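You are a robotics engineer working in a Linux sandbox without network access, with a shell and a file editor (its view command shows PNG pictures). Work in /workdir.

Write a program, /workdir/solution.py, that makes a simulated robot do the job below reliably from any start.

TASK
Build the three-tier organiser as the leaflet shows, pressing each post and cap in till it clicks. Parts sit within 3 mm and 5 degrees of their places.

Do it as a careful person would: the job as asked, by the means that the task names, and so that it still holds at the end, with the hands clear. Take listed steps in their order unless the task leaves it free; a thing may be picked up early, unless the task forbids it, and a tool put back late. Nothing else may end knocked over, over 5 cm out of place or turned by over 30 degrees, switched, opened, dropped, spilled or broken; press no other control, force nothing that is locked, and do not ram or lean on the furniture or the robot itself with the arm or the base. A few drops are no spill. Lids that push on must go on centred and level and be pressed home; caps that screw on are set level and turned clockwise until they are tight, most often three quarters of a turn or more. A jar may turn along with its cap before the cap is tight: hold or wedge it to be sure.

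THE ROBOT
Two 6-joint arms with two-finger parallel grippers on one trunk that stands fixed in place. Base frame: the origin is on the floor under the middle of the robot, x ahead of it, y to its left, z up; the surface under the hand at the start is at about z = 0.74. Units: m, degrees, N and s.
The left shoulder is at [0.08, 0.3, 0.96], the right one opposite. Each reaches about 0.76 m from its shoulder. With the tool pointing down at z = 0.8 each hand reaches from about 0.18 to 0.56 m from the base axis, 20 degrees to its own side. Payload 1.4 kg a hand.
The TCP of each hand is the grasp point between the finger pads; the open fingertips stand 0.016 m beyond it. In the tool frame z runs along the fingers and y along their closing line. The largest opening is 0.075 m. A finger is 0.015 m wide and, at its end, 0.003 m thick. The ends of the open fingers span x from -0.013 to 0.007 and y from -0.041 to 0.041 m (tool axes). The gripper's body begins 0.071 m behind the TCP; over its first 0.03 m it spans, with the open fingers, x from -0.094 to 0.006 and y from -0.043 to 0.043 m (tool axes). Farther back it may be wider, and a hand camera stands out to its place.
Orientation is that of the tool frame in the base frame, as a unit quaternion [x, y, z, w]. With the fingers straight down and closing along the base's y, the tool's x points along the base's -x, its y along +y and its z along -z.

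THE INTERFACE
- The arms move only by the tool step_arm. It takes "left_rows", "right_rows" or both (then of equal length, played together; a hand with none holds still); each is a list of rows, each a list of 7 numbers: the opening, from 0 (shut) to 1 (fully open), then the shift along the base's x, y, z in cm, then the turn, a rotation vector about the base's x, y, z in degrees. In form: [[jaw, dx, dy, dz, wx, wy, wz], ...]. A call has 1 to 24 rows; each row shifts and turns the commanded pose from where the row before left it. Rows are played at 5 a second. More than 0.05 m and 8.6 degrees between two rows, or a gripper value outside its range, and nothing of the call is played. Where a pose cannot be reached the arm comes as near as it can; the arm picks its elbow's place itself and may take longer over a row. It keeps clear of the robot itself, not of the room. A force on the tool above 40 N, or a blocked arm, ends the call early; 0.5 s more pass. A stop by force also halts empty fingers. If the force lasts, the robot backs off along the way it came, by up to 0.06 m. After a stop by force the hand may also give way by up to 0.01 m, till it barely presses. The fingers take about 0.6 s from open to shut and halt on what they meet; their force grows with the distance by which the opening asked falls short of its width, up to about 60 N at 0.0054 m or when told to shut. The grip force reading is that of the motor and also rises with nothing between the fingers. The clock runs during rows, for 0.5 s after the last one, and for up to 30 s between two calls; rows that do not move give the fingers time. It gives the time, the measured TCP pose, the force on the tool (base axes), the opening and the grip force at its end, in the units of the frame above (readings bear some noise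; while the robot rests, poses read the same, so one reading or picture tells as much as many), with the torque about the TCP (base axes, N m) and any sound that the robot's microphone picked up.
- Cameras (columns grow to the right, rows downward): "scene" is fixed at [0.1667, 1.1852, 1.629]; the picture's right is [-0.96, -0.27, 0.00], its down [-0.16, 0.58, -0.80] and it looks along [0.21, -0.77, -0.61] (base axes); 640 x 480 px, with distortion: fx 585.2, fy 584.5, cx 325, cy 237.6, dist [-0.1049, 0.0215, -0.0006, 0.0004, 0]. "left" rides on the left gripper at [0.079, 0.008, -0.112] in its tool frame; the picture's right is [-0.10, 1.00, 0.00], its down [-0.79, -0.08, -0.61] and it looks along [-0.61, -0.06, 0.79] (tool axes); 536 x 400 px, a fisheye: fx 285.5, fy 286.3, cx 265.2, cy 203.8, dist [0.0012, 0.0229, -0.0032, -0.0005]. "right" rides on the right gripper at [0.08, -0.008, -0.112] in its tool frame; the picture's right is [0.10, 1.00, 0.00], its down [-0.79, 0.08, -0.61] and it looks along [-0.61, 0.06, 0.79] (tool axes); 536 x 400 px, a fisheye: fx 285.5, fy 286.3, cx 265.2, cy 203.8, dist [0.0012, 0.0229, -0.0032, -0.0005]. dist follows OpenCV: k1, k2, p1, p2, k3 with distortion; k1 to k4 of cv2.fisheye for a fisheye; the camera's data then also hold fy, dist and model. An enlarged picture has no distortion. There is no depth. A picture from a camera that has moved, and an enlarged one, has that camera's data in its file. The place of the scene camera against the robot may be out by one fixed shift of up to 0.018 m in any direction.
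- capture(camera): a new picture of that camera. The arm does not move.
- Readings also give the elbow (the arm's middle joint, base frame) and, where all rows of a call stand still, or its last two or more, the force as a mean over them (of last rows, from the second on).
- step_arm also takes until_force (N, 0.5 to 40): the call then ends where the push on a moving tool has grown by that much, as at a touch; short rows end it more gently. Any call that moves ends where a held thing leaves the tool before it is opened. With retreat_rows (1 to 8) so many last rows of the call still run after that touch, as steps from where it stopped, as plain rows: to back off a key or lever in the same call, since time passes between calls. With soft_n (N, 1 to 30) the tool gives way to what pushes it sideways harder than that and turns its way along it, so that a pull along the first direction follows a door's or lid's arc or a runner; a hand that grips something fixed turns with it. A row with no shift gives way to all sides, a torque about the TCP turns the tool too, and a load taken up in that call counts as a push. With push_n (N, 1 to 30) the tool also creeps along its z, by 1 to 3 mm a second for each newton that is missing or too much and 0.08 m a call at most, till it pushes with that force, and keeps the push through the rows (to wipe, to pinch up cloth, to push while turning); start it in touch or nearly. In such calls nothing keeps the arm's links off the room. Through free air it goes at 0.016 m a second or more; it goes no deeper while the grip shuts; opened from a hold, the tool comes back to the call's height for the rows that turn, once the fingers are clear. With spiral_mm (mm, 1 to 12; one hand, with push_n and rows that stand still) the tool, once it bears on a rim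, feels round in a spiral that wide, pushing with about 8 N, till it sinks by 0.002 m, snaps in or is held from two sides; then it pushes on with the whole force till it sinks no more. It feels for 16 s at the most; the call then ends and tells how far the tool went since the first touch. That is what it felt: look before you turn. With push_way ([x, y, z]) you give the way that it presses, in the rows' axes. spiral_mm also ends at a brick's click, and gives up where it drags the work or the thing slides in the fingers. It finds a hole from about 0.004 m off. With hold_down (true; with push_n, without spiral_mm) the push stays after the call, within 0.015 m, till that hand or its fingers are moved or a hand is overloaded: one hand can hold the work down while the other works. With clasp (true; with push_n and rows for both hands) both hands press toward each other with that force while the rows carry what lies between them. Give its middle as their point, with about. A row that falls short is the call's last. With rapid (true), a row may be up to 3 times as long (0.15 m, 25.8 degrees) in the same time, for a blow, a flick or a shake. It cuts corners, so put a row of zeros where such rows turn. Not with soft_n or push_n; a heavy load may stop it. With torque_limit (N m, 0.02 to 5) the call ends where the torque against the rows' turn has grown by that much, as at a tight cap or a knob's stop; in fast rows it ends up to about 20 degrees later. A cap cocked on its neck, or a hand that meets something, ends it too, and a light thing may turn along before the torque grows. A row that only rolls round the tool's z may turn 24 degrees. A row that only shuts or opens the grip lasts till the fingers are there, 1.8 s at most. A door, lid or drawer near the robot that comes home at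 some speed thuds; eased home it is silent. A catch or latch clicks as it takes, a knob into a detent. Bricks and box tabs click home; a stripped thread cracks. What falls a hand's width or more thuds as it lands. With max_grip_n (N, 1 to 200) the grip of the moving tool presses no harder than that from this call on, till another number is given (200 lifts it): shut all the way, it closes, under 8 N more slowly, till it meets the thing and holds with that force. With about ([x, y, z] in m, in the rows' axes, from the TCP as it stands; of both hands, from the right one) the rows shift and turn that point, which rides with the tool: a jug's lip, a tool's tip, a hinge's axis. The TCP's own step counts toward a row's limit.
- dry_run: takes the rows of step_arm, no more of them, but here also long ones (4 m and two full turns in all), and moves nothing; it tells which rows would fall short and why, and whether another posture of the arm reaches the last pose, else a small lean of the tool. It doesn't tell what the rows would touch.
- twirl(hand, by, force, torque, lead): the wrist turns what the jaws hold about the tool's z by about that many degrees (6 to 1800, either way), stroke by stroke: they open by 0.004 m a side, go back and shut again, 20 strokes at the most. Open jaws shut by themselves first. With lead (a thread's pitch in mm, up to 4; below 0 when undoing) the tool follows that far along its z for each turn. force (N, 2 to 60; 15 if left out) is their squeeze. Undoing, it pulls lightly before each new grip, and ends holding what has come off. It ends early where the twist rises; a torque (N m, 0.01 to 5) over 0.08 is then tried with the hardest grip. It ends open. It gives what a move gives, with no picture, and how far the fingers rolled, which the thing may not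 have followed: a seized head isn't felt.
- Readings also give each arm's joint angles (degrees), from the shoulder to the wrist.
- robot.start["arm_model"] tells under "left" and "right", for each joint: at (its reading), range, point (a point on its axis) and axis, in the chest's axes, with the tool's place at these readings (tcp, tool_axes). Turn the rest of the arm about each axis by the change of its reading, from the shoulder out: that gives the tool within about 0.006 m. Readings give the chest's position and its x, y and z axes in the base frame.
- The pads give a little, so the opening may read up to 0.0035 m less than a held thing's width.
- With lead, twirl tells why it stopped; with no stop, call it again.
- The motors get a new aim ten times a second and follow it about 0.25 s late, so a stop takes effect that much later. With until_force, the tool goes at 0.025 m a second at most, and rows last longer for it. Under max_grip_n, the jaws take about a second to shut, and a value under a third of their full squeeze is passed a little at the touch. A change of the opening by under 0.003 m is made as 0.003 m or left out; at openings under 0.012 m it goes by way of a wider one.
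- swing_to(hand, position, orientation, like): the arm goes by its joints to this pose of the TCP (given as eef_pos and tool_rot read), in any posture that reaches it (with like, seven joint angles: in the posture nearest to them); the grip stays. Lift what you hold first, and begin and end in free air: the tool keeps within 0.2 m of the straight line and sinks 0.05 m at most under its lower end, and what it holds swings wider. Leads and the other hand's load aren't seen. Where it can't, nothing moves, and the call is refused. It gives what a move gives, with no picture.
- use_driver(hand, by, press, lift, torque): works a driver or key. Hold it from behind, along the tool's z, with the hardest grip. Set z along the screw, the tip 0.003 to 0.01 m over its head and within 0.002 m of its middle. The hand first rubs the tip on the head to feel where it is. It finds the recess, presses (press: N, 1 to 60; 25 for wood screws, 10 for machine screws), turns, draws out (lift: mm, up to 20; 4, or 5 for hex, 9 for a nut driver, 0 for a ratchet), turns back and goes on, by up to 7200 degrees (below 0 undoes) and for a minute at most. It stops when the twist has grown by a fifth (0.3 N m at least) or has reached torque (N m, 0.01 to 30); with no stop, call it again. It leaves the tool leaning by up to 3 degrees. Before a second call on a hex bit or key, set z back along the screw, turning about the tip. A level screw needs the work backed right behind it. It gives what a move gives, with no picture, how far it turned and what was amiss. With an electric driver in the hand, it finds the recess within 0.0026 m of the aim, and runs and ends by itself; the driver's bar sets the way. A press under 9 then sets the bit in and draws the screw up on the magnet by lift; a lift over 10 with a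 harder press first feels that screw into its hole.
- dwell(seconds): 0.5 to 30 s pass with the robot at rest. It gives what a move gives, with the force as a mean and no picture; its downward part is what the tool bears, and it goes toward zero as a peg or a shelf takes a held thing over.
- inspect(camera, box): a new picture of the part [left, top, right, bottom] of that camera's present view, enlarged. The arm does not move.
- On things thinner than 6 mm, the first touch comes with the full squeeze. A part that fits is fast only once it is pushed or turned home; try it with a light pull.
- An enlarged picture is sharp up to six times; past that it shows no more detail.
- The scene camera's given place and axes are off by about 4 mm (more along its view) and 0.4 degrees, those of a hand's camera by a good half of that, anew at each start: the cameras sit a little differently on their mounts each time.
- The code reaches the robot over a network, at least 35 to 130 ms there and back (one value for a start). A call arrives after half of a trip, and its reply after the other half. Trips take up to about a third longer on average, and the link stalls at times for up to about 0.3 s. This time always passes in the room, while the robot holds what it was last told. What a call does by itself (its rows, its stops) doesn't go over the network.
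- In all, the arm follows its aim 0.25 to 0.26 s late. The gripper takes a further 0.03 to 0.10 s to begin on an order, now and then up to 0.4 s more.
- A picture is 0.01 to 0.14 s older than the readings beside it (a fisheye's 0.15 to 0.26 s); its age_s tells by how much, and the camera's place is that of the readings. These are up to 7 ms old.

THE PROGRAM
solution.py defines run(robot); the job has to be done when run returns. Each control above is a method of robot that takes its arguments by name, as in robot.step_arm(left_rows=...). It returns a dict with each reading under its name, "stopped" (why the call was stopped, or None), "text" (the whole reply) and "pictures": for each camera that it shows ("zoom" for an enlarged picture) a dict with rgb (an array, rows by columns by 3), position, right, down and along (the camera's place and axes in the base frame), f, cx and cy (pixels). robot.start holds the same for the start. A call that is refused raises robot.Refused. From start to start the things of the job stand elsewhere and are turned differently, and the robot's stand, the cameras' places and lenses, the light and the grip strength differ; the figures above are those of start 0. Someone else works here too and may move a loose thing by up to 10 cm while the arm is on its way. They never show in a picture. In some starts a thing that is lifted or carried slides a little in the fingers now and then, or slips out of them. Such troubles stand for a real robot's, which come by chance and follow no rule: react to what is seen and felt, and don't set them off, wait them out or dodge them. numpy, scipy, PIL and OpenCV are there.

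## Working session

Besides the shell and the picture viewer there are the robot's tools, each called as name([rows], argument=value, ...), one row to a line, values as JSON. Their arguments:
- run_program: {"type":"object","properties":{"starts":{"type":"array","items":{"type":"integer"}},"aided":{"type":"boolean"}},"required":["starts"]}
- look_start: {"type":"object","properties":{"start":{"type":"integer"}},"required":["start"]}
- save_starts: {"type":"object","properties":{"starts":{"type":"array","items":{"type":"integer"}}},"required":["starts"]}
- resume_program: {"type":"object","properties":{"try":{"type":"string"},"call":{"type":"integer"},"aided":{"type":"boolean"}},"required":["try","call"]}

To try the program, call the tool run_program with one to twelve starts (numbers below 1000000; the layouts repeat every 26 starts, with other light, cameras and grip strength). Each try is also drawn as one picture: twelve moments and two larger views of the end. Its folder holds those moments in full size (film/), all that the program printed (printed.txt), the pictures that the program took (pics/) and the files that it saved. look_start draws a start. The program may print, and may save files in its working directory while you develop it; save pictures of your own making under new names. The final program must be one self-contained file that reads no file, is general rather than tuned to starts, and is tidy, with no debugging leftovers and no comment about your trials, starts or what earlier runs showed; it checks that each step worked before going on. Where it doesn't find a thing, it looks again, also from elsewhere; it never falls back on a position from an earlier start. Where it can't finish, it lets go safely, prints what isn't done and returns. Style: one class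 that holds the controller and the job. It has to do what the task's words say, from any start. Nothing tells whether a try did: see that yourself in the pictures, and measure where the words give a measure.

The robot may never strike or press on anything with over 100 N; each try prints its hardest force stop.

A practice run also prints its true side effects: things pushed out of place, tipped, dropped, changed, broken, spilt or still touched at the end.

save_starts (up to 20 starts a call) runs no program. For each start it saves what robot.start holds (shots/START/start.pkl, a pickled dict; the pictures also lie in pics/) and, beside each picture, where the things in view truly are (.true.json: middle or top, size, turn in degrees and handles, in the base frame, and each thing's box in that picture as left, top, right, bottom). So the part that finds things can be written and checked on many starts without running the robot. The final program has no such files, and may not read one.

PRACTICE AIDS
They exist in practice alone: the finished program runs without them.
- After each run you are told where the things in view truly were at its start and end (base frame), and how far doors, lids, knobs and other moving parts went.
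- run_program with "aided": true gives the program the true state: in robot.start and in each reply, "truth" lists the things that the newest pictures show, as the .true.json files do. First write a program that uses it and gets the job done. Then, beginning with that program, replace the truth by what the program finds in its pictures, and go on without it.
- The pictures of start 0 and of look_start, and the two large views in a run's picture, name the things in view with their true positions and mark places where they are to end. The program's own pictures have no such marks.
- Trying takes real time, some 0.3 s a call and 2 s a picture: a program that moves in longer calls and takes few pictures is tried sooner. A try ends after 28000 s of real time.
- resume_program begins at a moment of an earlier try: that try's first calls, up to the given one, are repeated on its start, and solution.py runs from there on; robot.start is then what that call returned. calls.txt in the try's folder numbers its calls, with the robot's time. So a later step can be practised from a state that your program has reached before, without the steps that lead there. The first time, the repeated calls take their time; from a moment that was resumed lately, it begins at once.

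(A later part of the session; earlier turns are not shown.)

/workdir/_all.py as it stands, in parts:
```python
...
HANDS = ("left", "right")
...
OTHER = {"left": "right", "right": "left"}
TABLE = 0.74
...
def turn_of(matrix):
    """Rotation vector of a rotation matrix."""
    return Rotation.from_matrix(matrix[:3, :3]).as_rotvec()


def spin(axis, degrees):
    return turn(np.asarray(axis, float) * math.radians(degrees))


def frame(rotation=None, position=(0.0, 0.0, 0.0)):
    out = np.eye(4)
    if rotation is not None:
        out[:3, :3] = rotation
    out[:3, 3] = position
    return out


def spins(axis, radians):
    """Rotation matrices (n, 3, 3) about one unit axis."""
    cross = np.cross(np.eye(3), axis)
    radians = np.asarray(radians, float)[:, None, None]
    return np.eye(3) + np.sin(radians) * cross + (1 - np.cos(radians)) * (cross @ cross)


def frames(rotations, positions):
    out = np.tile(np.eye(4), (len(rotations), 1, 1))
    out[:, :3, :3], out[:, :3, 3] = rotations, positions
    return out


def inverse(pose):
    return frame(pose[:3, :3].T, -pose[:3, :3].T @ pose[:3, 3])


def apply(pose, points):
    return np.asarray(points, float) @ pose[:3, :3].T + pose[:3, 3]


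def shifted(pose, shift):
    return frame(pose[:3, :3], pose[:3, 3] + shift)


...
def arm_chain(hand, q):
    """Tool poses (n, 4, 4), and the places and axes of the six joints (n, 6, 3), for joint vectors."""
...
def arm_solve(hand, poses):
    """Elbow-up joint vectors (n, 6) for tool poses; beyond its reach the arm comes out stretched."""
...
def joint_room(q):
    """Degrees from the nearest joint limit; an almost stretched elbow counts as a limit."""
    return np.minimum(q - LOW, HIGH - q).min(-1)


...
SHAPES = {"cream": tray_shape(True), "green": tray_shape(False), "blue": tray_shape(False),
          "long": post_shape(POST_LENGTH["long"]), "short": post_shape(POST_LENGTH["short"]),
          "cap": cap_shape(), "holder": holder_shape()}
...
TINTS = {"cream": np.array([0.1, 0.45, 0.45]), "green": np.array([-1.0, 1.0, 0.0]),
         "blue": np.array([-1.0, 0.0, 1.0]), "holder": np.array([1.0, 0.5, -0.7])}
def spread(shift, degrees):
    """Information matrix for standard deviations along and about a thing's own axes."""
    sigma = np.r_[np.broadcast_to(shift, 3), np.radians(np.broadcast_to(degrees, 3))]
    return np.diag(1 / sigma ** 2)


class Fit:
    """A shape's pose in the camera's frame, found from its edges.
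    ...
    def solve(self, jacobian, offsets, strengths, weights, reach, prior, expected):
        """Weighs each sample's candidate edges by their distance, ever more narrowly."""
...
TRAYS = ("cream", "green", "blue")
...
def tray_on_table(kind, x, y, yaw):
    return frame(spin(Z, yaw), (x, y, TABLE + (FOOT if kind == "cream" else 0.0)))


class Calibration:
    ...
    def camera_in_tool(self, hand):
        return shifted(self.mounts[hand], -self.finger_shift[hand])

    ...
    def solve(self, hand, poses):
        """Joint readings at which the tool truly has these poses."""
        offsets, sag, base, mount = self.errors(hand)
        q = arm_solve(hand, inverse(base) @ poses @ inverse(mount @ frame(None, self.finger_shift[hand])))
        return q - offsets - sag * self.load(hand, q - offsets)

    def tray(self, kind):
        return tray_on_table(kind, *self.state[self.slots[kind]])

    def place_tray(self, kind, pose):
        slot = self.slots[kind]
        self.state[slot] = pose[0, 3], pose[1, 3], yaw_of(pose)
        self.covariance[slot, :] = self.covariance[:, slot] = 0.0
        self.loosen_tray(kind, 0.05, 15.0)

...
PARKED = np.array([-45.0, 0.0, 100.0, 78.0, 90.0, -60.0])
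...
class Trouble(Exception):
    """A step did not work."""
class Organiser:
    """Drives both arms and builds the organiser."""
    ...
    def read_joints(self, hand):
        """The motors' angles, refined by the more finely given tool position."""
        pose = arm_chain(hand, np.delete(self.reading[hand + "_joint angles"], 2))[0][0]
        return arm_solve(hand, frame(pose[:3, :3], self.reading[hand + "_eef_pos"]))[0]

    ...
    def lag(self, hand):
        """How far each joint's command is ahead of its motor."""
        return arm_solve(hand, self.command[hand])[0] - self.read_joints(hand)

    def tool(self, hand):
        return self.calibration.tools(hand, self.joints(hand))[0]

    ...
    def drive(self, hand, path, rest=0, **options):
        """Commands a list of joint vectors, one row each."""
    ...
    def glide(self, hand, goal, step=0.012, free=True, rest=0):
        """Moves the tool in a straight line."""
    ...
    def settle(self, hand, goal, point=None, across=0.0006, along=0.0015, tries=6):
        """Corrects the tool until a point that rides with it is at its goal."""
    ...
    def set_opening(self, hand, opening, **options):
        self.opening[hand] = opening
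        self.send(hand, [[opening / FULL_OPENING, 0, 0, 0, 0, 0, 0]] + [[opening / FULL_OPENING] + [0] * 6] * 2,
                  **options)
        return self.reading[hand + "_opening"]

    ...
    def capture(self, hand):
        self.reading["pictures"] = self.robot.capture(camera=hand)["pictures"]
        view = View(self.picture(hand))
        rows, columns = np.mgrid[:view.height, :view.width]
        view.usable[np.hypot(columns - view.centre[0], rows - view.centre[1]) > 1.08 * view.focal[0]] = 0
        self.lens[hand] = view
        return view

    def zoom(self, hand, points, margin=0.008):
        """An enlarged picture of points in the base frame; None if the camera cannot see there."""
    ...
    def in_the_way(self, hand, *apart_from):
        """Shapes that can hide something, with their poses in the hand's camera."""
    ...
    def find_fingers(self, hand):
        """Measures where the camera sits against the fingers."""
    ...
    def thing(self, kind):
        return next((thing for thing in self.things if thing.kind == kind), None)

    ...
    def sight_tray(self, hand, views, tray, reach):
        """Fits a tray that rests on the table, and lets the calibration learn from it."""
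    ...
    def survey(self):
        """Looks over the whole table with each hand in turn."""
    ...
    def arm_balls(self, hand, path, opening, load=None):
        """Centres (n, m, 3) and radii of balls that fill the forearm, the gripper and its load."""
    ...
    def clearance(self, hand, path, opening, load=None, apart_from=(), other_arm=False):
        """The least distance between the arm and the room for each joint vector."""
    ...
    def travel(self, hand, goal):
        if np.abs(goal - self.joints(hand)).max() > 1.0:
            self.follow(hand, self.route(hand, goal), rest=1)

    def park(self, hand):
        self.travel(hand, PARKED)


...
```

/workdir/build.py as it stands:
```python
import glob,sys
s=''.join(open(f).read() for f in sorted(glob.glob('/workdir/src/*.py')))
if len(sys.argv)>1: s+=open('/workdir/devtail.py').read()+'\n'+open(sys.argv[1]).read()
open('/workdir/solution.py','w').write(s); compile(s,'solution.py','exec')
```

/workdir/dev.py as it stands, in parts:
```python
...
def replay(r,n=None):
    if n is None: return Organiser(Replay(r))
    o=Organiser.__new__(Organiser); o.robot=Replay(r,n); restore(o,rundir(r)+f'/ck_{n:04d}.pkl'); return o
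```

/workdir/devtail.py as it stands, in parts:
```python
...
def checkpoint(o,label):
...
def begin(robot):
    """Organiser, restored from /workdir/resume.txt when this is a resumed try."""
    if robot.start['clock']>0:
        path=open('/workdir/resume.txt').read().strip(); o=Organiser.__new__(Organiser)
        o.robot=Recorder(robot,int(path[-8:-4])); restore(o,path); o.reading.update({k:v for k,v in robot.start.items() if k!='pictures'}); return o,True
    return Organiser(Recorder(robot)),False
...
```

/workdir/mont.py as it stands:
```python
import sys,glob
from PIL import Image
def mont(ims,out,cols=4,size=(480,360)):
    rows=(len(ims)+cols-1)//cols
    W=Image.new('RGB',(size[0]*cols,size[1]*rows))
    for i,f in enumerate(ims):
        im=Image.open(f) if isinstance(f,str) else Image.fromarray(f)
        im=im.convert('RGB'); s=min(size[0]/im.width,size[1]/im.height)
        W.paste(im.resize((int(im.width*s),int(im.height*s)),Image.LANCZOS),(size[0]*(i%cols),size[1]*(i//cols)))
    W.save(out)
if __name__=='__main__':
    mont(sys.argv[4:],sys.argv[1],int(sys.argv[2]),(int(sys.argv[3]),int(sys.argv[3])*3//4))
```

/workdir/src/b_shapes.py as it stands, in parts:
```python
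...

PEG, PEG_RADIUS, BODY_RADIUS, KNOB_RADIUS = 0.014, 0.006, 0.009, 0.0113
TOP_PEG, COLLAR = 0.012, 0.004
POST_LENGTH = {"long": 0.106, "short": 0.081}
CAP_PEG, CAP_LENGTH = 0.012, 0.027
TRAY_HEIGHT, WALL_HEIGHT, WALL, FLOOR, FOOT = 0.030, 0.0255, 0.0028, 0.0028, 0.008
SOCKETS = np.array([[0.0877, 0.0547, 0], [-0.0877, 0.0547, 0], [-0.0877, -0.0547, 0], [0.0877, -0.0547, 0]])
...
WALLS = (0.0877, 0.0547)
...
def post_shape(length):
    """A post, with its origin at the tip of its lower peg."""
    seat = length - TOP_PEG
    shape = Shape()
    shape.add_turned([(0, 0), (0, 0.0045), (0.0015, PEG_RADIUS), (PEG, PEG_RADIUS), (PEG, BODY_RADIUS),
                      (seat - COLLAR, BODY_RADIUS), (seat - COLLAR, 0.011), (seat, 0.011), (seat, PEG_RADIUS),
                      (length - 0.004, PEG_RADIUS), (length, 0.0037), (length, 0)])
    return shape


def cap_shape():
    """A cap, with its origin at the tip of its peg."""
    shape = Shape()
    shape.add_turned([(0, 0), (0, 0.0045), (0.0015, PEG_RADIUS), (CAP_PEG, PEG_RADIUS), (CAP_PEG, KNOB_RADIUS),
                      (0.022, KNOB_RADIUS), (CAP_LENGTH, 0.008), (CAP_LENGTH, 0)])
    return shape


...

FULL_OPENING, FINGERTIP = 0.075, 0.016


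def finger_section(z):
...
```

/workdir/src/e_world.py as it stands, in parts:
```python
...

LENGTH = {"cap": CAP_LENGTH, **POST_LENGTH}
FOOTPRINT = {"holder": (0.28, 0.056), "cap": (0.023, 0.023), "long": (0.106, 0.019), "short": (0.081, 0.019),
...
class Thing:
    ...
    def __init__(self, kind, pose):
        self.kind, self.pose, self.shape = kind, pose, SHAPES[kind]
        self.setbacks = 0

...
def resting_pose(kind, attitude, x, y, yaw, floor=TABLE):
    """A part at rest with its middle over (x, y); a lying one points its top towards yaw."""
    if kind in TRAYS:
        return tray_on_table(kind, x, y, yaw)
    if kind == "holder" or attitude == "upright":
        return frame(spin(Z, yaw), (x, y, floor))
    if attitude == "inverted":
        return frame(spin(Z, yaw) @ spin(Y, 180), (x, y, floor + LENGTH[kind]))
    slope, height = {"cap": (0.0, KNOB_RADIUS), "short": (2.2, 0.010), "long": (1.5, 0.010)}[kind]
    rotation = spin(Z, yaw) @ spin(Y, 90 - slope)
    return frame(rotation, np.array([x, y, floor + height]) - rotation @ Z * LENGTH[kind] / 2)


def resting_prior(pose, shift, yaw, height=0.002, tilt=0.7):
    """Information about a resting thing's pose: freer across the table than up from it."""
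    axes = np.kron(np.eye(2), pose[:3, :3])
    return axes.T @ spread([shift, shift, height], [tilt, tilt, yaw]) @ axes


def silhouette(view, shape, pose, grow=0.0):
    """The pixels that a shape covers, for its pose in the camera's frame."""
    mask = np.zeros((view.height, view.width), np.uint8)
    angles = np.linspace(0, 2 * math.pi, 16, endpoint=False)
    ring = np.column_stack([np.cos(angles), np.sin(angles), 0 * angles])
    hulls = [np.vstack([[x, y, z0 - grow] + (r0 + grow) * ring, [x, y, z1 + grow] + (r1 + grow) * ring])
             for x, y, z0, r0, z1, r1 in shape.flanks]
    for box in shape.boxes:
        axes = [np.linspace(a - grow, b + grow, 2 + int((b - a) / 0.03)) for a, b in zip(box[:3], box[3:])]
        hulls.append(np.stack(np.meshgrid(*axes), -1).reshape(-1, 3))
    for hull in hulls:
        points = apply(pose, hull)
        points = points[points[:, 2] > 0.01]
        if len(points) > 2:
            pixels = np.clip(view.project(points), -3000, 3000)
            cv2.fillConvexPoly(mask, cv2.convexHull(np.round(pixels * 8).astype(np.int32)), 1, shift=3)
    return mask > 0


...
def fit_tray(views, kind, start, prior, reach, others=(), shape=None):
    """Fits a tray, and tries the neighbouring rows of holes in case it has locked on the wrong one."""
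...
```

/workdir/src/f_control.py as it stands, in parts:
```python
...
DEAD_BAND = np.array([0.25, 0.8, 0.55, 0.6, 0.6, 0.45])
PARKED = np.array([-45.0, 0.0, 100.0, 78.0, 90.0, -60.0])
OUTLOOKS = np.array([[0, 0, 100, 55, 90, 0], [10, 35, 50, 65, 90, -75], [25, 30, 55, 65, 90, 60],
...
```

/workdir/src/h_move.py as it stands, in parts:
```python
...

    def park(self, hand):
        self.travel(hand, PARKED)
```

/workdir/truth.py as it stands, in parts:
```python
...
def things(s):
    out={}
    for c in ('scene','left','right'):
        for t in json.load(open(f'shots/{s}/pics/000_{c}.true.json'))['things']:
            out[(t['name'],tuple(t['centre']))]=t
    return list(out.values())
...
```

```bash
cd /workdir; python3 - <<'EOF'
p='/workdir/src/b_shapes.py'; s=open(p).read()
s=s.replace('0.014, 0.006, 0.009, 0.0113','0.014, 0.006, 0.0095, 0.0114')
s=s.replace('(0.0015, PEG_RADIUS)','(0.002, PEG_RADIUS)').replace('(seat - COLLAR, 0.011), (seat, 0.011)','(seat - COLLAR, 0.0109), (seat, 0.0109)').replace('(length - 0.004, PEG_RADIUS), (length, 0.0037)','(length - 0.003, PEG_RADIUS), (length, 0.0038)').replace('(CAP_LENGTH, 0.008)','(CAP_LENGTH, 0.0085)')
open(p,'w').write(s)
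p='/workdir/src/e_world.py'; s=open(p).read()
s=s.replace('"short": (2.2, 0.010), "long": (1.5, 0.010)','"short": (1.4, 0.0102), "long": (1.0, 0.0102)')
open(p,'w').write(s)
EOF
cat > t4.py <<'EOF'
from dev import *
o=replay(7); D=[]
old=Organiser.send
def send(s,hand,rows,**k):
    old(s,hand,rows,**k)
    T,pl,ax=arm_chain(hand,s.read_joints(hand)); F=np.array(s.reading[hand+'_force']); M=np.array(s.reading[hand+'_moment'])
    tau=(np.cross(ax[0],T[0,:3,3]-pl[0])@F)+ax[0]@M
    D.append(np.r_[s.lag(hand),tau])
Organiser.send=send
try:
    for hand in HANDS:
        o.set_opening(hand,0.03); o.find_fingers(hand)
    o.survey()
except Ended as e: print('ended',e)
D=np.array(D); print(D[3:])
for j in range(6): print(j,np.polyfit(np.radians(D[:,j]),D[:,6+j],1),np.corrcoef(D[:,j],D[:,6+j])[0,1])
print(o.reading['text'])
EOF
python3 t4.py
```

```text
ended (12, 'step_arm')
[[-0.05 -0.02  0.02 -0.03  0.08  0.2   0.05  0.    0.07  0.06 -0.04 -0.01]
 [ 0.44 -1.17 -0.19 -0.75 -0.16  0.71  0.09  0.05 -0.11 -0.1  -0.    0.  ]]
0 [-1.95  0.04] -0.0890868272030417
1 [6.29 0.07] 0.3515565178305484
2 [-49.25  -0.04] -0.8535497629373062
3 [14.3   0.08] 0.9962941067322165
4 [13.79 -0.  ] 0.8423901179931069
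5 [-3.82  0.02] -0.5796925389888156
clock: 11.2
left_eef_pos: [0.2151, 0.5098, 0.9975]
left_tool_rot: [0.13, 0.991, 0.01, 0.008]
left_force: [-0.3, -1.6, -1.4]
left_moment: [0.07, -0.01, 0.03]
left_opening: 0.0301
left_gripper_force: 0.0
left_joint angles: [-45.2, 0.4, 0.0, 100.2, 77.9, 89.9, -60.2]
left_elbow: [0.075, 0.3151, 1.2239]
right_eef_pos: [0.3945, -0.2988, 1.0042]
right_tool_rot: [-0.003, 0.976, 0.004, 0.216]
right_force: [0.6, 0.3, 0.1]
right_moment: [-0.05, 0.05, -0.01]
right_opening: 0.0202
right_gripper_force: 0.2
right_joint angles: [0.0, 0.3, 0.0, 99.7, 55.1, 89.5, -0.2]
right_elbow: [0.0809, -0.2999, 1.224]
right joints allow a turn about the tool's z of: [120.0, -120.0]
chest position: [0.0001, 0.0, 0.9599]
chest axes: [[1.0, 0.0, 0.0], [0.0, 1.0, 0.0], [0.0, 0.0, 1.0]]
```

```bash
cd /workdir; cat > src/ee_grasps.py <<'EOF'


# ---------------------------------------------------------------- ways to take a part

class Grasp:
    """A pose of the tool in a part's frame; only a firm grasp is good enough to build with."""

    def __init__(self, pose, width, opening, cost, firm=True):
        self.pose, self.width, self.opening, self.cost, self.firm = pose, width, opening, cost, firm


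class Move:
    """One hand takes a part by a grasp and sets it down; pick and place are the tool's poses."""

    def __init__(self, hand, part, grasp, pick, place, cost):
        self.hand, self.part, self.grasp, self.pick, self.place, self.cost = hand, part, grasp, pick, place, cost


def leaning(lean, point, way, bite):
    """The tool over a point, leaning in the x-z plane, with its fingertips that far past the point along a way."""
    rotation = spin(Y, 180 + lean)
    tips = np.array([[0.007, 0, FINGERTIP], [-0.005, 0, FINGERTIP]]) @ rotation.T
    depth = ((tips @ way).max() - bite) / (rotation[:, 2] @ way)
    return frame(rotation, np.asarray(point) - depth * rotation[:, 2])


def post_grasps(kind):
    """With a positive lean the post's top points to the camera's side, where its collar is clear of the fingers."""
    below_collar = POST_LENGTH[kind] - TOP_PEG - COLLAR
    grasps = []
    for lean in (35, 42, 48, 54, 60, 68, 78, 90, 105, 120, 130, -60, -68, -78, -90, -105, -120):
        across = -np.sign(lean) * X
        height = below_collar - 0.016 if 0 < lean < 80 else PEG + 0.022
        for bite, extra in ((0.011, 0.0), (0.007, 0.3), (0.005, 1.5), (0.003, 3.0)):
            cost = extra + abs(lean) / 40 + (1.0 if lean < 0 else 0.0)
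            grasps.append(Grasp(leaning(lean, height * Z, across, bite), 2 * BODY_RADIUS,
                                0.034 if bite > 0.006 else 0.027, cost, bite > 0.006 and abs(lean) < 70))
    return grasps


def cap_grasps():
    grasps = []
    middle = (CAP_PEG + 0.006) * Z
    for lean in (0, 12, 24, 34, 42, 50, 58, 90, 125, 135, 145, 160, 180, -12, -24, -34, -44, -54, -90, -135, -150):
        steep = abs(abs(lean) - 90) > 42
        way = -Z * np.sign(90 - abs(lean)) if steep else -np.sign(lean) * X
        pose = leaning(lean, middle, way, 0.005 if abs(lean) < 48 else 0.007)
        grasps.append(Grasp(pose, 2 * KNOB_RADIUS, 0.038, (lean / 40) ** 2 / 2, abs(lean) < 60))
    return grasps


def tray_grasps():
    """Grasps of a wall, one finger inside the tray."""
    grasps = []
    for yaw, wall, spots in ((0, WALLS[1] * Y, (0, 0.02, 0.04, 0.058)), (90, WALLS[0] * X, (0, 0.012, 0.025))):
        for spot in {*spots, *(-s for s in spots)}:
            for flip in (0, 180):
                for lean in (0, 12, 24, 34, 42, 50, -12, -24):
                    floor = FLOOR + (0.006 if abs(lean) < 30 else 0.009)
                    pose = leaning(lean, [spot, 0, WALL_HEIGHT - 0.006], -Z, WALL_HEIGHT - 0.006 - floor)
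                    cost = (lean / 35) ** 2 + abs(spot) * 15 + (0.4 if yaw else 0.0)
                    grasps.append(Grasp(frame(spin(Z, yaw + flip), wall) @ pose, WALL, 0.022, cost))
    return grasps


GRASPS = {"cap": cap_grasps(), **{kind: post_grasps(kind) for kind in POST_LENGTH},
          **dict.fromkeys(TRAYS, tray_grasps())}


def symmetries(kind):
    """The turns about its axis that leave a part as it was."""
    angles = np.radians([0, 180] if kind in TRAYS else np.arange(0, 360, 9))
    return frames(spins(Z, angles), np.zeros(3))


def strain(q):
    """How awkward postures are; those at the joints' limits are ruled out."""
    room = joint_room(q)
    cost = (np.maximum(12 - room, 0) / 8) ** 2 + ((q[:, 4] - 90) / 70) ** 2 + (q[:, 5] / 200) ** 2
    return np.where(room > 1, cost + (np.maximum(60 - q[:, 2], 0) / 35) ** 2, np.inf)
EOF
cat > src/i_plan.py <<'EOF'

    # ------------------------------------------------------------ planning

    def reaches(self, hand, kind, poses, rise=HOVER):
        """For each grasp, the tool's poses at a part in any of some poses, and what each would cost."""
        grasps = np.array([grasp.pose for grasp in GRASPS[kind]])
        turned = (np.array(poses)[:, None] @ symmetries(kind)).reshape(-1, 4, 4)
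        tools = turned[None] @ grasps[:, None]
        flat = tools.reshape(-1, 4, 4)
        cost = np.full(len(flat), np.inf)
        halves = np.repeat([grasp.opening / 2 + 0.003 for grasp in GRASPS[kind]], len(turned))
        lowest = (flat[:, 2, 3] - np.abs(flat[:, 2, 1]) * halves
                  + (flat[:, 2, [0, 2]] @ np.array(GRIPPER_OUTLINE).T).min(1))
        fit = (flat[:, 2, 2] < -0.3) & (lowest > TABLE - 0.001)
        cost[fit] = np.maximum(strain(self.calibration.solve(hand, flat[fit])),
                               strain(self.calibration.solve(hand, frame(None, rise * Z) @ flat[fit])))
        return tools, cost.reshape(tools.shape[:2])

    def free_reach(self, hand, grasp, tools, costs, apart_from, limit):
        """The cheapest of some tool poses that the open gripper can come down to, with its cost."""
        best, best_cost = None, limit
        for index in np.argsort(costs):
            if costs[index] >= best_cost:
                break
            path = self.calibration.solve(hand, np.array([shifted(tools[index], h * Z) for h in (0, 0.02, 0.045)]))
            centres, radii = self.arm_balls(hand, path, grasp.opening)
            gap = min(self.room(centres.reshape(-1, 3), np.tile(radii, 3), apart_from, 0.01).min(),
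                      self.clearance(hand, path, grasp.opening, None, self.things).min() + 0.002)
            cost = costs[index] + (max(0.006 - gap, 0) / 0.004) ** 2
            if gap > 0.001 and cost < best_cost:
                best, best_cost = tools[index], cost
        return best, best_cost

    def plan(self, part, targets, building, limit=np.inf, hands=HANDS):
        """The best way to bring a part to one of some poses without setting it down; None if there is none."""
        best = None
        for hand in hands:
            picks, pick_costs = self.reaches(hand, part.kind, [part.pose])
            if np.isinf(pick_costs).all():
                continue
            places, place_costs = self.reaches(hand, part.kind, targets, 0.03)
            own = np.array([g.cost if g.firm or not building else np.inf for g in GRASPS[part.kind]])
            own = own + np.array([part.setbacks.count((hand, g)) * 2.0 for g in GRASPS[part.kind]])
            bounds = own + pick_costs.min(1) + place_costs.min(1)
            for i in np.argsort(bounds):
                if bounds[i] >= limit:
                    break
                grasp, spare = GRASPS[part.kind][i], limit - own[i]
                pick, cost = self.free_reach(hand, grasp, picks[i], pick_costs[i], (), spare - place_costs[i].min())
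                if pick is not None:
                    place, more = self.free_reach(hand, grasp, places[i], place_costs[i], (part,), spare - cost)
                    if place is not None:
                        limit = own[i] + cost + more
                        best = Move(hand, part, grasp, pick, place, limit)
        return best
EOF
python3 - <<'EOF'
p='/workdir/src/b_shapes.py'; s=open(p).read()
s=s.replace('''FULL_OPENING, FINGERTIP = 0.075, 0.016
''','''FULL_OPENING, FINGERTIP = 0.075, 0.016
GRIPPER_OUTLINE = ((0.007, FINGERTIP), (-0.005, FINGERTIP), (-0.097, -0.058), (0.098, -0.11))
''')
open(p,'w').write(s)
p='/workdir/src/f_control.py'; s=open(p).read()
s=s.replace('PARKED =','HOVER = 0.05\nPARKED =',1)
open(p,'w').write(s)
p='/workdir/src/e_world.py'; s=open(p).read()
s=s.replace('self.setbacks = 0','self.setbacks = []')
s=s.replace('''def silhouette(''','''def held_prior(pose, shift, degrees):
    """Information about a held thing's pose, for standard deviations along and about the tool's axes."""
    rotation = pose[:3, :3]
    axes = np.block([[rotation, np.cross(np.eye(3), pose[:3, 3]) @ rotation], [np.zeros((3, 3)), rotation]])
    return axes.T @ spread(shift, degrees) @ axes


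def silhouette(''')
open(p,'w').write(s)
EOF
cat > t5.py <<'EOF'
from dev import *
print(np.cross(np.eye(3),[1,2,3.])@[0,0,1],np.cross([1,2,3.],[0,0,1]))
o=replay(7,86)
for t in o.things: t.setbacks=[]
def show(m):
    if not m: return 'none'
    g=m.grasp; up=inverse(g.pose)[:3,2]
    return f'{m.hand} cost {m.cost:.1f} beta {np.degrees(np.arctan2(up[0],-up[2])):.0f} at {g.pose[:3,3]*1000} pick {o.calibration.solve(m.hand,m.pick[None])[0].round()} place {o.calibration.solve(m.hand,m.place[None])[0].round()}'
cream=o.thing('cream'); site=tray_on_table('cream',0.42,-0.03,90)
t=time.time(); print(show(o.plan(cream,[site],False)),time.time()-t)
cream.pose=site
H={'long':0.016,'green':0.11,'short':0.126,'blue':0.195,'cap':0.213}
for p in o.things:
    if p.kind in H:
        T=[site@frame(None,s+H[p.kind]*Z) for s in (SOCKETS if p.kind in LENGTH else [0*Z])]
        for tt in T[::2]:
            t=time.time(); print(p.kind,p.middle[:2],tt[:2,3],show(o.plan(p,[tt],True)),round(time.time()-t,1))
EOF
python3 t5.py
```

```text
[ 2. -1.  0.] [ 2. -1.  0.]
left cost 0.4 beta -12 at [ 1.36 54.7  25.91] pick [35. 65. 50. 55. 91. 12.] place [ 47.  49.  82.  42.  81. -43.] 0.023122310638427734
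blue [ 0.47 -0.4 ] [ 0.42 -0.03] right cost 0.7 beta -12 at [87.7  -1.36 25.91] pick [-23.  54.  73.  44.  84. -35.] place [26. 28. 71. 71. 95. 25.] 0.0
short [ 0.61 -0.21] [0.37 0.06] right cost 2.6 beta 42 at [ 8.91  0.   58.89] pick [ 20.  70.  51.  50. 136.  75.] place [ 68.  39.  78.  60. 131. -96.] 0.1
short [ 0.61 -0.21] [ 0.47 -0.12] right cost 2.6 beta 42 at [ 8.91  0.   58.89] pick [ 20.  70.  51.  50. 136.  75.] place [ 4. 42. 74. 70. 48. 84.] 0.1
cap [ 0.44 -0.09] [0.37 0.06] left cost 0.4 beta -34 at [-8.21  0.   30.18] pick [ 43.  52.  81.  17.  79. -17.] place [ 38.   3. 102.  42.  90.   2.] 0.2
cap [ 0.44 -0.09] [ 0.47 -0.12] right cost 0.8 beta -34 at [-8.21  0.   30.18] pick [ 36.  50.  82.  55. 123. 101.] place [23. 17. 86. 44. 88. -4.] 0.3
short [ 0.6  -0.14] [0.37 0.06] right cost 2.3 beta 42 at [ 8.91  0.   58.89] pick [ 10.  52.  91.  -2.  65. -26.] place [ 68.  39.  78.  60. 131. -96.] 0.1
short [ 0.6  -0.14] [ 0.47 -0.12] right cost 2.2 beta 48 at [ 9.57  0.   57.62] pick [ 11.  54.  84.   9.  69. -28.] place [ 3. 44. 74. 69. 43. 81.] 0.1
green [0.54 0.42] [ 0.42 -0.03] left cost 0.2 beta -12 at [ 1.36 54.7  25.91] pick [ -8.  51.  79.  41.  82. -37.] place [ 47.  41.  69.  62.  81. -43.] 0.0
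short [0.31 0.06] [0.37 0.06] left cost 4.3 beta 68 at [10.46  0.   53.22] pick [  41.   43.   97.   57.   73. -112.] place [ 65.  43.  92.  72. 154. -63.] 0.1
short [0.31 0.06] [ 0.47 -0.12] left cost 5.6 beta 68 at [10.46  0.   53.22] pick [  41.   43.   97.   57.   73. -112.] place [  62.   64.   51.   44.  155. -114.] 0.1
short [ 0.27 -0.25] [0.37 0.06] left cost 1.9 beta 42 at [ 8.91  0.   58.89] pick [68. 53. 90. -7. 85. -3.] place [ 61.  30.  94.  64. 130. -81.] 0.1
short [ 0.27 -0.25] [ 0.47 -0.12] right cost 2.9 beta 54 at [10.06  0.   56.31] pick [ 32.  19. 143.  30. 123. 107.] place [ 2. 46. 74. 70. 37. 78.] 0.1
cap [ 0.26 -0.35] [0.37 0.06] right cost 0.8 beta -24 at [-5.55  0.   30.46] pick [ -24.   10.  146.   32.   67. -106.] place [49. 31. 62. 64. 91.  4.] 0.0
cap [ 0.26 -0.35] [ 0.47 -0.12] right cost 0.7 beta -24 at [-5.55  0.   30.46] pick [ -24.   10.  146.   32.   67. -106.] place [23. 27. 69. 61. 88. -4.] 0.0
long [0.34 0.25] [0.37 0.06] left cost 2.1 beta 35 at [ 3.91  0.   79.59] pick [ 35.  32. 115.  52. 120. -60.] place [ 57.  46.  84.  65. 121. -66.] 0.3
long [0.34 0.25] [ 0.47 -0.12] left cost 3.4 beta 54 at [ 6.06  0.   78.4 ] pick [ 39.  47. 106.  64. 133. -46.] place [ 29.  72.  47.  47.  36. 108.] 0.4
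long [0.35 0.3 ] [0.37 0.06] left cost 1.9 beta 35 at [ 3.91  0.   79.59] pick [-23.  36. 109.  57.  60.  52.] place [ 57.  46.  84.  65. 121. -66.] 0.2
long [0.35 0.3 ] [ 0.47 -0.12] left cost 3.2 beta 48 at [ 5.57  0.   79.02] pick [-26.  46. 102.  66.  51.  43.] place [ 30.  72.  42.  54.  42. 107.] 0.3
long [0.34 0.2 ] [0.37 0.06] left cost 1.4 beta 35 at [ 3.91  0.   79.59] pick [ 39.  41. 100.  65. 115. -45.] place [ 57.  46.  84.  65. 121. -66.] 0.0
long [0.34 0.2 ] [ 0.47 -0.12] right cost 2.5 beta 42 at [ 4.91  0.   79.45] pick [ 47.  70.  45.  56.  48. 104.] place [ 42.  59.  64.  71. 130. -71.] 0.1
long [0.35 0.34] [0.37 0.06] left cost 1.4 beta 35 at [ 3.91  0.   79.59] pick [-29.  41. 101.  64.  62.  45.] place [ 57.  46.  84.  65. 121. -66.] 0.0
long [0.35 0.34] [ 0.47 -0.12] left cost 2.7 beta 48 at [ 5.57  0.   79.02] pick [-35.  47. 100.  67.  51.  44.] place [ 30.  72.  42.  54.  42. 107.] 0.0
cap [0.26 0.31] [0.37 0.06] left cost 0.7 beta 24 at [ 5.19  0.   29.65] pick [-24.  32. 127.  43.  74.  35.] place [ 22.  16.  91.  69.  65. 104.] 0.1
cap [0.26 0.31] [ 0.47 -0.12] right cost 0.7 beta -44 at [-10.98   0.    29.37] pick [72. 67. 55. 15. 89.  0.] place [ 22.   8. 101.  28.  87.  -3.] 0.0
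cap [0.36 0.52] [0.37 0.06] left cost 0.2 beta -24 at [-5.55  0.   30.46] pick [-36.  26. 125.   6.  90.  -1.] place [38. 12. 89. 57. 89.  2.] 0.0
cap [0.36 0.52] [ 0.47 -0.12] left cost 1.0 beta -44 at [-10.98   0.    29.37] pick [-30.  23. 145. -28. 106.  17.] place [45. 41. 54. 42. 89. -1.] 0.0
```

```bash
cd /workdir; cat > src/j_handle.py <<'EOF'

    # ------------------------------------------------------------ taking and setting down

    def close_look(self, hand, shape, pose, margin):
        low, high = shape.bounds()
        return self.zoom(hand, apply(pose, np.stack(np.meshgrid(*zip(low, high)), -1).reshape(-1, 3)), margin)

    def relocate(self, hand, part, reach):
        """Measures a loose part anew from where the hand is; False if it is not there."""
        if part.kind in TRAYS:
            return self.sight_tray(hand, [self.capture(hand)], part, reach) is not None
        view, camera = self.close_look(hand, part.shape, part.pose, reach + 0.004), self.camera(hand)
        if view is None:
            return False
        fit = Fit([view], part.shape, inverse(camera) @ part.pose, resting_prior(part.pose, reach, 10, 0.003, 1.5),
                  reach, TINTS["cream"], self.in_the_way(hand, part))
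        print("relocate", part.kind, round(fit.score, 2), round(fit.count), ((camera @ fit.pose) - part.pose)[:3, 3] * 1000)
        if fit.score < 0.55 or fit.count < 20:
            return False
        part.pose = camera @ fit.pose
        return True

    def inspect_load(self, hand, reach=0.006):
        """Measures how the held part sits in the fingers; False if it is not there."""
        part, mount = self.held[hand], self.calibration.camera_in_tool(hand)
        view = self.close_look(hand, part.shape, self.tool(hand) @ part.pose, reach)
        prior = held_prior(part.pose, [0.004, 0.001, 0.004], [1.5, 6.0, 1.5])
        if part.kind in TRAYS:
            fit = fit_tray([view], part.kind, inverse(mount) @ part.pose, prior, reach, self.in_the_way(hand, part))
        else:
            fit = Fit([view], part.shape, inverse(mount) @ part.pose, prior, reach, TINTS["cream"],
                      self.in_the_way(hand, part))
        step = mount @ fit.pose @ inverse(part.pose)
        print("load", part.kind, round(fit.score, 2), round(fit.count), step[:3, 3] * 1000, np.degrees(turn_of(step)))
        if fit.score < 0.45:
            return False
        part.pose = mount @ fit.pose
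        return True

    def pick(self, move):
        hand, part = move.hand, move.part
        self.park(OTHER[hand])
        self.set_opening(hand, move.grasp.opening)
        relative = inverse(part.pose) @ move.pick
        self.travel(hand, self.calibration.solve(hand, shifted(move.pick, HOVER * Z)[None])[0])
        if not self.relocate(hand, part, 0.01):
            raise Trouble(f"the {NAMES[part.kind]} is not where it was")
        self.settle(hand, shifted(part.pose @ relative, 0.03 * Z), across=0.0015, along=0.003)
        if not self.relocate(hand, part, 0.005):
            raise Trouble(f"the {NAMES[part.kind]} is not where it was")
        self.settle(hand, shifted(part.pose @ relative, 0.025 * Z), across=0.001, along=0.004)
        self.glide(hand, part.pose @ relative, 0.006)
        print("settled", self.settle(hand, part.pose @ relative, across=0.001, along=0.001, tries=3) * 1000)
        width = self.set_opening(hand, 0.0)
        print("width", width, self.reading[hand + "_gripper_force"])
        self.things.remove(part)
        self.held[hand], part.pose = part, inverse(relative)
        self.glide(hand, shifted(self.tool(hand), HOVER * Z), 0.008, rest=1)
        if not self.inspect_load(hand):
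            raise Trouble(f"the {NAMES[part.kind]} is not in the fingers")

    def release(self, hand, opening):
        part = self.held[hand]
        part.pose = self.tool(hand) @ part.pose
        self.held[hand] = None
        self.set_opening(hand, opening)
        self.glide(hand, shifted(self.tool(hand), HOVER * Z), 0.008, rest=1)
        return part

    def lay_down(self, move):
        hand, target = move.hand, move.place @ inverse(move.grasp.pose)
        goal = target @ inverse(self.held[hand].pose)
        self.travel(hand, self.calibration.solve(hand, shifted(goal, 0.04 * Z)[None])[0])
        self.settle(hand, shifted(goal, 0.012 * Z), across=0.003, along=0.003)
        self.glide(hand, shifted(goal, -0.002 * Z), 0.004, free=False)
        part = self.release(hand, move.grasp.opening)
        part.pose = target
        self.things.append(part)
        if part.kind in TRAYS:
            self.calibration.place_tray(part.kind, target)
        return self.relocate(hand, part, 0.01)
EOF
python3 - <<'EOF'
p='/workdir/src/e_world.py'; s=open(p).read()
s=s.replace('LENGTH = {"cap"','''NAMES = {"cream": "cream tray", "green": "green tray", "blue": "blue tray", "long": "long post",
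         "short": "short post", "cap": "cap"}
LENGTH = {"cap"''')
open(p,'w').write(s)
p='/workdir/devtail.py'; s=open(p).read()
s+='''def status(o,hand,label=''):
    T,pl,ax=arm_chain(hand,o.read_joints(hand)); F=np.array(o.reading[hand+'_force']); M=np.array(o.reading[hand+'_moment'])
    tau=(np.cross(ax[0],T[0,:3,3]-pl[0])@F)+ax[0]@M
    extra=[l for l in o.reading['text'].split('\\n') if not l.startswith(('left','right','chest','clock'))]
    print(label,'p',(o.tool(hand)[:3,3]*1000).round(1),'F',F,'lag',o.lag(hand),'tau',tau,*extra)
def show(o,m):
    if not m: return 'none'
    g=m.grasp; up=inverse(g.pose)[:3,2]
    return f'{m.part.kind} {m.hand} cost {m.cost:.1f} beta {np.degrees(np.arctan2(up[0],-up[2])):.0f} pick {o.calibration.solve(m.hand,m.pick[None])[0].round()} place {o.calibration.solve(m.hand,m.place[None])[0].round()}'
'''
open(p,'w').write(s)
EOF
echo /workdir/runs/007_start0/ck_0086.pkl > resume.txt
cat > x/e.py <<'EOF'
def run(robot):
    o,_=begin(robot)
    for t in o.things: t.setbacks=[]
    cream=o.thing('cream'); site=tray_on_table('cream',0.42,0.0,100)
    site=tray_on_table('cream',0.43,0.04,100)
    m=o.plan(cream,[site],False); print(show(o,m))
    o.pick(m); print(o.lay_down(m)); checkpoint(o,'moved')
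    post=[t for t in o.things if t.kind=='long'][0]
    m=o.plan(post,[cream.pose@frame(None,SOCKETS[i]+0.016*Z) for i in range(4)],True); print(show(o,m))
    o.pick(m); o.move=m; checkpoint(o,'picked')
EOF
python3 build.py x/e.py
```

```text
(no output)
```

resume_program(try="007_start0", call=86)

```text
start 0: the program crashed; ended at 135 s after 21 calls; force stops 0; side effects: rk cream is still touched; picture: runs/008_start0/film.png
truly, at the start (base frame, m): small cream tray middle [0.497, 0.05, 0.759], turned 158.0 degrees; small green tray middle [0.535, 0.417, 0.755], turned 152.0 degrees; small blue tray middle [0.47, -0.404, 0.755], turned 102.0 degrees; long post middle [0.35, 0.343, 0.8], turned -95.0 degrees; long post middle [0.345, 0.296, 0.8], turned -95.0 degrees; long post middle [0.341, 0.248, 0.8], turned -95.0 degrees; long post middle [0.336, 0.2, 0.8], turned -95.0 degrees; short post middle [0.305, 0.056, 0.75], turned -153.0 degrees; short post middle [0.271, -0.247, 0.75], turned -72.0 degrees; short post middle [0.589, -0.145, 0.75], turned 130.0 degrees; short post middle [0.601, -0.213, 0.75], turned -145.0 degrees; post cap middle [0.257, 0.312, 0.753], turned 23.0 degrees; post cap middle [0.358, 0.52, 0.753], turned 9.0 degrees; post cap middle [0.441, -0.09, 0.753], turned 114.0 degrees; post cap middle [0.253, -0.353, 0.753], turned 129.0 degrees; post holder middle [0.348, 0.319, 0.75], turned -95.0 degrees
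truly, at the end (base frame, m): small cream tray middle [0.409, 0.021, 0.795], turned -101.0 degrees; small green tray middle [0.535, 0.417, 0.755], turned 152.0 degrees; small blue tray middle [0.47, -0.404, 0.755], turned 102.0 degrees; long post middle [0.35, 0.343, 0.8], turned -95.0 degrees; long post middle [0.345, 0.296, 0.8], turned -95.0 degrees; long post middle [0.341, 0.248, 0.8], turned -95.0 degrees; long post middle [0.336, 0.2, 0.8], turned -95.0 degrees; short post middle [0.305, 0.056, 0.75], turned -153.0 degrees; short post middle [0.271, -0.247, 0.75], turned -72.0 degrees; short post middle [0.589, -0.145, 0.75], turned 130.0 degrees; short post middle [0.601, -0.213, 0.75], turned -145.0 degrees; post cap middle [0.257, 0.312, 0.753], turned 23.0 degrees; post cap middle [0.358, 0.52, 0.753], turned 9.0 degrees; post cap middle [0.441, -0.09, 0.753], turned 114.0 degrees; post cap middle [0.253, -0.353, 0.753], turned 129.0 degrees; post holder middle [0.348, 0.319, 0.75], turned -95.0 degrees
cream left cost 0.2 beta -12 pick [23. 61. 59. 50. 88.  0.] place [ 31.  59.  62.  52.  80. -49.]
settled [-0.23  0.97 -1.04]
width 0.0024 59.6
load cream 0.8 459 [-2.21  0.02 -1.85] [ 0.19 -0.45  0.07]
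Traceback (most recent call last):
  File "solution.py", line 1612, in run
    o.pick(m); print(o.lay_down(m)); checkpoint(o,'moved')
                     ~~~~~~~~~~^^^
  File "solution.py", line 1518, in lay_down
    self.settle(hand, shifted(goal, 0.012 * Z), across=0.003, along=0.003)
    ~~~~~~~~~~~^^^^^^^^^^^^^^^^^^^^^^^^^^^^^^^^^^^^^^^^^^^^^^^^^^^^^^^^^^^
  File "solution.py", line 1062, in settle
    self.glide(hand, goal)
    ~~~~~~~~~~^^^^^^^^^^^^
  File "solution.py", line 1051, in glide
    raise Trouble(f"the {hand} arm cannot follow that line")
<run_path>.Trouble: the left arm cannot follow that line
```

```bash
cd /workdir; python3 - <<'EOF'
p='/workdir/src/j_handle.py'; s=open(p).read()
s=s.replace('part, inverse(relative)','part, inverse(move.grasp.pose)')
s=s.replace('self.travel(hand, self.calibration.solve(hand, shifted(move.pick, HOVER * Z)[None])[0])','self.approach(hand, shifted(move.pick, HOVER * Z))')
s=s.replace('self.travel(hand, self.calibration.solve(hand, shifted(goal, 0.04 * Z)[None])[0])','self.approach(hand, shifted(goal, 0.04 * Z))')
open(p,'w').write(s)
p='/workdir/src/h_move.py'; s=open(p).read()
s=s.replace('''    def park(''','''    def approach(self, hand, pose):
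        goal = self.calibration.solve(hand, pose[None])[0]
        if joint_room(goal) < -6:
            raise Trouble(f"the {hand} arm cannot reach there")
        self.travel(hand, goal)

    def park(''')
open(p,'w').write(s)
EOF
python3 build.py x/e.py
```

```text
(no output)
```

resume_program(try="007_start0", call=86)

```text
start 0: the program ran to its end; ended at 151 s after 33 calls; force stops 0; side effects: rk long2 is still touched; rk long3 is still touched; picture: runs/009_start0/film.png
truly, at the start (base frame, m): small cream tray middle [0.497, 0.05, 0.759], turned 158.0 degrees; small green tray middle [0.535, 0.417, 0.755], turned 152.0 degrees; small blue tray middle [0.47, -0.404, 0.755], turned 102.0 degrees; long post middle [0.35, 0.343, 0.8], turned -95.0 degrees; long post middle [0.345, 0.296, 0.8], turned -95.0 degrees; long post middle [0.341, 0.248, 0.8], turned -95.0 degrees; long post middle [0.336, 0.2, 0.8], turned -95.0 degrees; short post middle [0.305, 0.056, 0.75], turned -153.0 degrees; short post middle [0.271, -0.247, 0.75], turned -72.0 degrees; short post middle [0.589, -0.145, 0.75], turned 130.0 degrees; short post middle [0.601, -0.213, 0.75], turned -145.0 degrees; post cap middle [0.257, 0.312, 0.753], turned 23.0 degrees; post cap middle [0.358, 0.52, 0.753], turned 9.0 degrees; post cap middle [0.441, -0.09, 0.753], turned 114.0 degrees; post cap middle [0.253, -0.353, 0.753], turned 129.0 degrees; post holder middle [0.348, 0.319, 0.75], turned -95.0 degrees
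truly, at the end (base frame, m): small cream tray middle [0.425, 0.04, 0.759], turned 100.0 degrees; small green tray middle [0.535, 0.417, 0.755], turned 152.0 degrees; small blue tray middle [0.47, -0.404, 0.755], turned 102.0 degrees; long post middle [0.35, 0.343, 0.8], turned -95.0 degrees; long post middle [0.346, 0.295, 0.8], turned -95.0 degrees; long post middle [0.344, 0.246, 0.85], turned -95.0 degrees; long post middle [0.338, 0.199, 0.842], turned -95.0 degrees; short post middle [0.305, 0.056, 0.75], turned -153.0 degrees; short post middle [0.271, -0.247, 0.75], turned -72.0 degrees; short post middle [0.589, -0.145, 0.75], turned 130.0 degrees; short post middle [0.601, -0.213, 0.75], turned -145.0 degrees; post cap middle [0.257, 0.312, 0.753], turned 23.0 degrees; post cap middle [0.358, 0.52, 0.753], turned 9.0 degrees; post cap middle [0.441, -0.09, 0.753], turned 114.0 degrees; post cap middle [0.253, -0.353, 0.753], turned 129.0 degrees; post holder middle [0.348, 0.319, 0.75], turned -95.0 degrees
cream left cost 0.2 beta -12 pick [23. 61. 59. 50. 88.  0.] place [ 31.  59.  62.  52.  80. -49.]
settled [1.75 0.55 1.88]
width 0.0024 60.0
load cream 0.8 463 [1.9  0.04 1.33] [0.13 0.18 0.07]
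True
[ck 108 t=136] moved
long left cost 2.0 beta 35 pick [ 34.  33. 114.  52. 120. -60.] place [ 49.  46.  85.  71. 117. -53.]
relocate long 0.67 47 [-0.92  0.26 -2.32]
relocate long 0.64 46 [ 1.72 -0.97  1.61]
settled [ 0.16  0.15 -0.5 ]
width 0.0179 59.6
load long 0.59 41 [ 1.29  0.2  -0.88] [0.21 0.31 0.18]
[ck 119 t=151] picked
```

```bash
cd /workdir; python3 - <<'EOF'
p='/workdir/src/i_plan.py'; s=open(p).read()
a=s.index('    def free_reach'); b=s.index('    def plan(')
s=s[:a]+'''    def free_reach(self, hand, part, grasp, tools, costs, limit):
        """The cheapest of some tool poses that the gripper can come down to and shut at, with its cost."""
        best, best_cost = None, limit
        for index in np.argsort(costs):
            if costs[index] >= best_cost:
                break
            path = self.calibration.solve(hand, np.array([shifted(tools[index], h * Z) for h in (0, 0.02, 0.045)]))
            centres, radii = self.arm_balls(hand, path, grasp.opening)
            centres, radii = centres.reshape(-1, 3), np.tile(radii, 3)
            shut, sizes = self.arm_balls(hand, path[:1], 0.0)
            own = part.shape.gap(apply(grasp.pose @ inverse(tools[index]), centres)) - radii
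            gap = min(self.room(centres, radii, (part,), 0.01).min(), self.room(shut[0], sizes, (part,), 0.01).min(),
                      own.min() + 0.003, self.clearance(hand, path, grasp.opening, None, self.things).min() + 0.002)
            cost = costs[index] + (max(0.007 - gap, 0) / 0.004) ** 2
            if gap > 0.001 and cost < best_cost:
                best, best_cost = tools[index], cost
        return best, best_cost

'''+s[b:]
s=s.replace("self.free_reach(hand, grasp, picks[i], pick_costs[i], (), spare - place_costs[i].min())","self.free_reach(hand, part, grasp, picks[i], pick_costs[i], spare - place_costs[i].min())")
s=s.replace("self.free_reach(hand, grasp, places[i], place_costs[i], (part,), spare - cost)","self.free_reach(hand, part, grasp, places[i], place_costs[i], spare - cost)")
open(p,'w').write(s)
EOF
echo /workdir/runs/009_start0/ck_0108.pkl > resume.txt
cat > x/e.py <<'EOF'
def run(robot):
    o,_=begin(robot)
    cream=o.thing('cream')
    post=[t for t in o.things if t.kind=='long'][0]
    m=o.plan(post,[cream.pose@frame(None,SOCKETS[i]+0.016*Z) for i in range(4)],True); print(show(o,m))
    o.pick(m); o.move=m; checkpoint(o,'picked')
    hand=m.hand
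    seat=inverse(cream.pose)@m.place@inverse(m.grasp.pose)
    def goal(h): return shifted(cream.pose@seat,h*Z)@inverse(post.pose)
    o.approach(hand,goal(0.04)); o.relocate(hand,cream,0.008)
    for i in range(2):
        print(o.settle(hand,goal(0.022),post.pose[:3,3])*1000)
        p=cream.pose@seat; o.relocate(hand,cream,0.004); print('tray moved',((cream.pose@seat)-p)[:3,3]*1000); o.inspect_load(hand,0.003)
    print(o.settle(hand,goal(0.022),post.pose[:3,3])*1000)
    checkpoint(o,'hover')
    q0=o.calibration.solve(hand,goal(0)[None])[0]; print(q0,goal(0)[:3,3]*1000)
    for h in (0.016,0.012,0.008,0.004):
        o.glide(hand,goal(h),0.004,free=False); status(o,hand,h)
    c0=arm_solve(hand,o.command[hand])[0]; dq=(o.calibration.solve(hand,goal(-0.004)[None])[0]-q0)
    for k in range(1,13):
        o.drive(hand,[c0+dq*k]); status(o,hand,k)
    o.inspect_load(hand)
EOF
python3 build.py x/e.py
```

```text
(no output)
```

resume_program(try="009_start0", call=22)

```text
start 0: the program crashed; ended at 30 s after 0 calls; force stops 0; side effects: none; picture: runs/010_start0/film.png
truly, at the start (base frame, m): small cream tray middle [0.497, 0.05, 0.759], turned 158.0 degrees; small green tray middle [0.535, 0.417, 0.755], turned 152.0 degrees; small blue tray middle [0.47, -0.404, 0.755], turned 102.0 degrees; long post middle [0.35, 0.343, 0.8], turned -95.0 degrees; long post middle [0.345, 0.296, 0.8], turned -95.0 degrees; long post middle [0.341, 0.248, 0.8], turned -95.0 degrees; long post middle [0.336, 0.2, 0.8], turned -95.0 degrees; short post middle [0.305, 0.056, 0.75], turned -153.0 degrees; short post middle [0.271, -0.247, 0.75], turned -72.0 degrees; short post middle [0.589, -0.145, 0.75], turned 130.0 degrees; short post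 middle [0.601, -0.213, 0.75], turned -145.0 degrees; post cap middle [0.257, 0.312, 0.753], turned 23.0 degrees; post cap middle [0.358, 0.52, 0.753], turned 9.0 degrees; post cap middle [0.441, -0.09, 0.753], turned 114.0 degrees; post cap middle [0.253, -0.353, 0.753], turned 129.0 degrees; post holder middle [0.348, 0.319, 0.75], turned -95.0 degrees
truly, at the end (base frame, m): small cream tray middle [0.497, 0.05, 0.759], turned 158.0 degrees; small green tray middle [0.535, 0.417, 0.755], turned 152.0 degrees; small blue tray middle [0.47, -0.404, 0.755], turned 102.0 degrees; long post middle [0.35, 0.343, 0.8], turned -95.0 degrees; long post middle [0.345, 0.296, 0.8], turned -95.0 degrees; long post middle [0.341, 0.248, 0.8], turned -95.0 degrees; long post middle [0.336, 0.2, 0.8], turned -95.0 degrees; short post middle [0.305, 0.056, 0.75], turned -153.0 degrees; short post middle [0.271, -0.247, 0.75], turned -72.0 degrees; short post middle [0.589, -0.145, 0.75], turned 130.0 degrees; short post middle [0.601, -0.213, 0.75], turned -145.0 degrees; post cap middle [0.257, 0.312, 0.753], turned 23.0 degrees; post cap middle [0.358, 0.52, 0.753], turned 9.0 degrees; post cap middle [0.441, -0.09, 0.753], turned 114.0 degrees; post cap middle [0.253, -0.353, 0.753], turned 129.0 degrees; post holder middle [0.33, -0.27, 0.75], turned -90.0 degrees
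none
Traceback (most recent call last):
  File "solution.py", line 1620, in run
    o.pick(m); o.move=m; checkpoint(o,'picked')
    ~~~~~~^^^
  File "solution.py", line 1494, in pick
    hand, part = move.hand, move.part
                 ^^^^^^^^^
AttributeError: 'NoneType' object has no attribute 'hand'
```

```bash
cd /workdir; head -3 runs/009_start0/calls.txt; tail -2 runs/009_start0/calls.txt
```

```text
1 1.6 s step_arm
2 1.7 s inspect
3 3.5 s step_arm
118 150.8 s step_arm
119 150.8 s inspect
```

```bash
cd /workdir; cat > t5.py <<'EOF'
from dev import *
o=replay(9,108)
cream=o.thing('cream')
for post in [t for t in o.things if t.kind=='long']:
    t=time.time();print(post.middle,show(o,o.plan(post,[cream.pose@frame(None,SOCKETS[i]+0.016*Z) for i in range(4)],True)),time.time()-t)
for g in GRASPS['long'][:12]:
    c,r=o.arm_balls('left',np.zeros((1,6))+PARKED,g.opening); T=o.calibration.tools('left',PARKED[None])[0]
    print((SHAPES['long'].gap(apply(g.pose@inverse(T),c[0]))-r).min())
EOF
python3 t5.py
```

```text
[0.34 0.25 0.8 ] none 1.240232229232788
[0.35 0.3  0.8 ] none 1.1968984603881836
[0.34 0.2  0.8 ] long left cost 1.3 beta 35 pick [ 39.  42.  99.  65. 115. -46.] place [ 49.  46.  85.  71. 117. -53.] 0.06711459159851074
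[0.35 0.34 0.8 ] long left cost 1.3 beta 35 pick [-30.  41. 100.  64.  62.  45.] place [ 49.  46.  85.  71. 117. -53.] 0.07174086570739746
0.0066759375020646015
0.006489619392134214
0.0034868287536149283
0.0031239778606371275
0.006921920648462112
0.006925942453697565
0.00354834593712992
0.003507064382947579
0.006989617622097776
0.006951221124313818
0.003529229432798712
0.003507534188342501
```

```bash
cd /workdir; sed -i "s/if t.kind=='long'\]\[0\]/if t.kind=='long'][2]/" x/e.py; python3 build.py x/e.py
```

```text
(no output)
```

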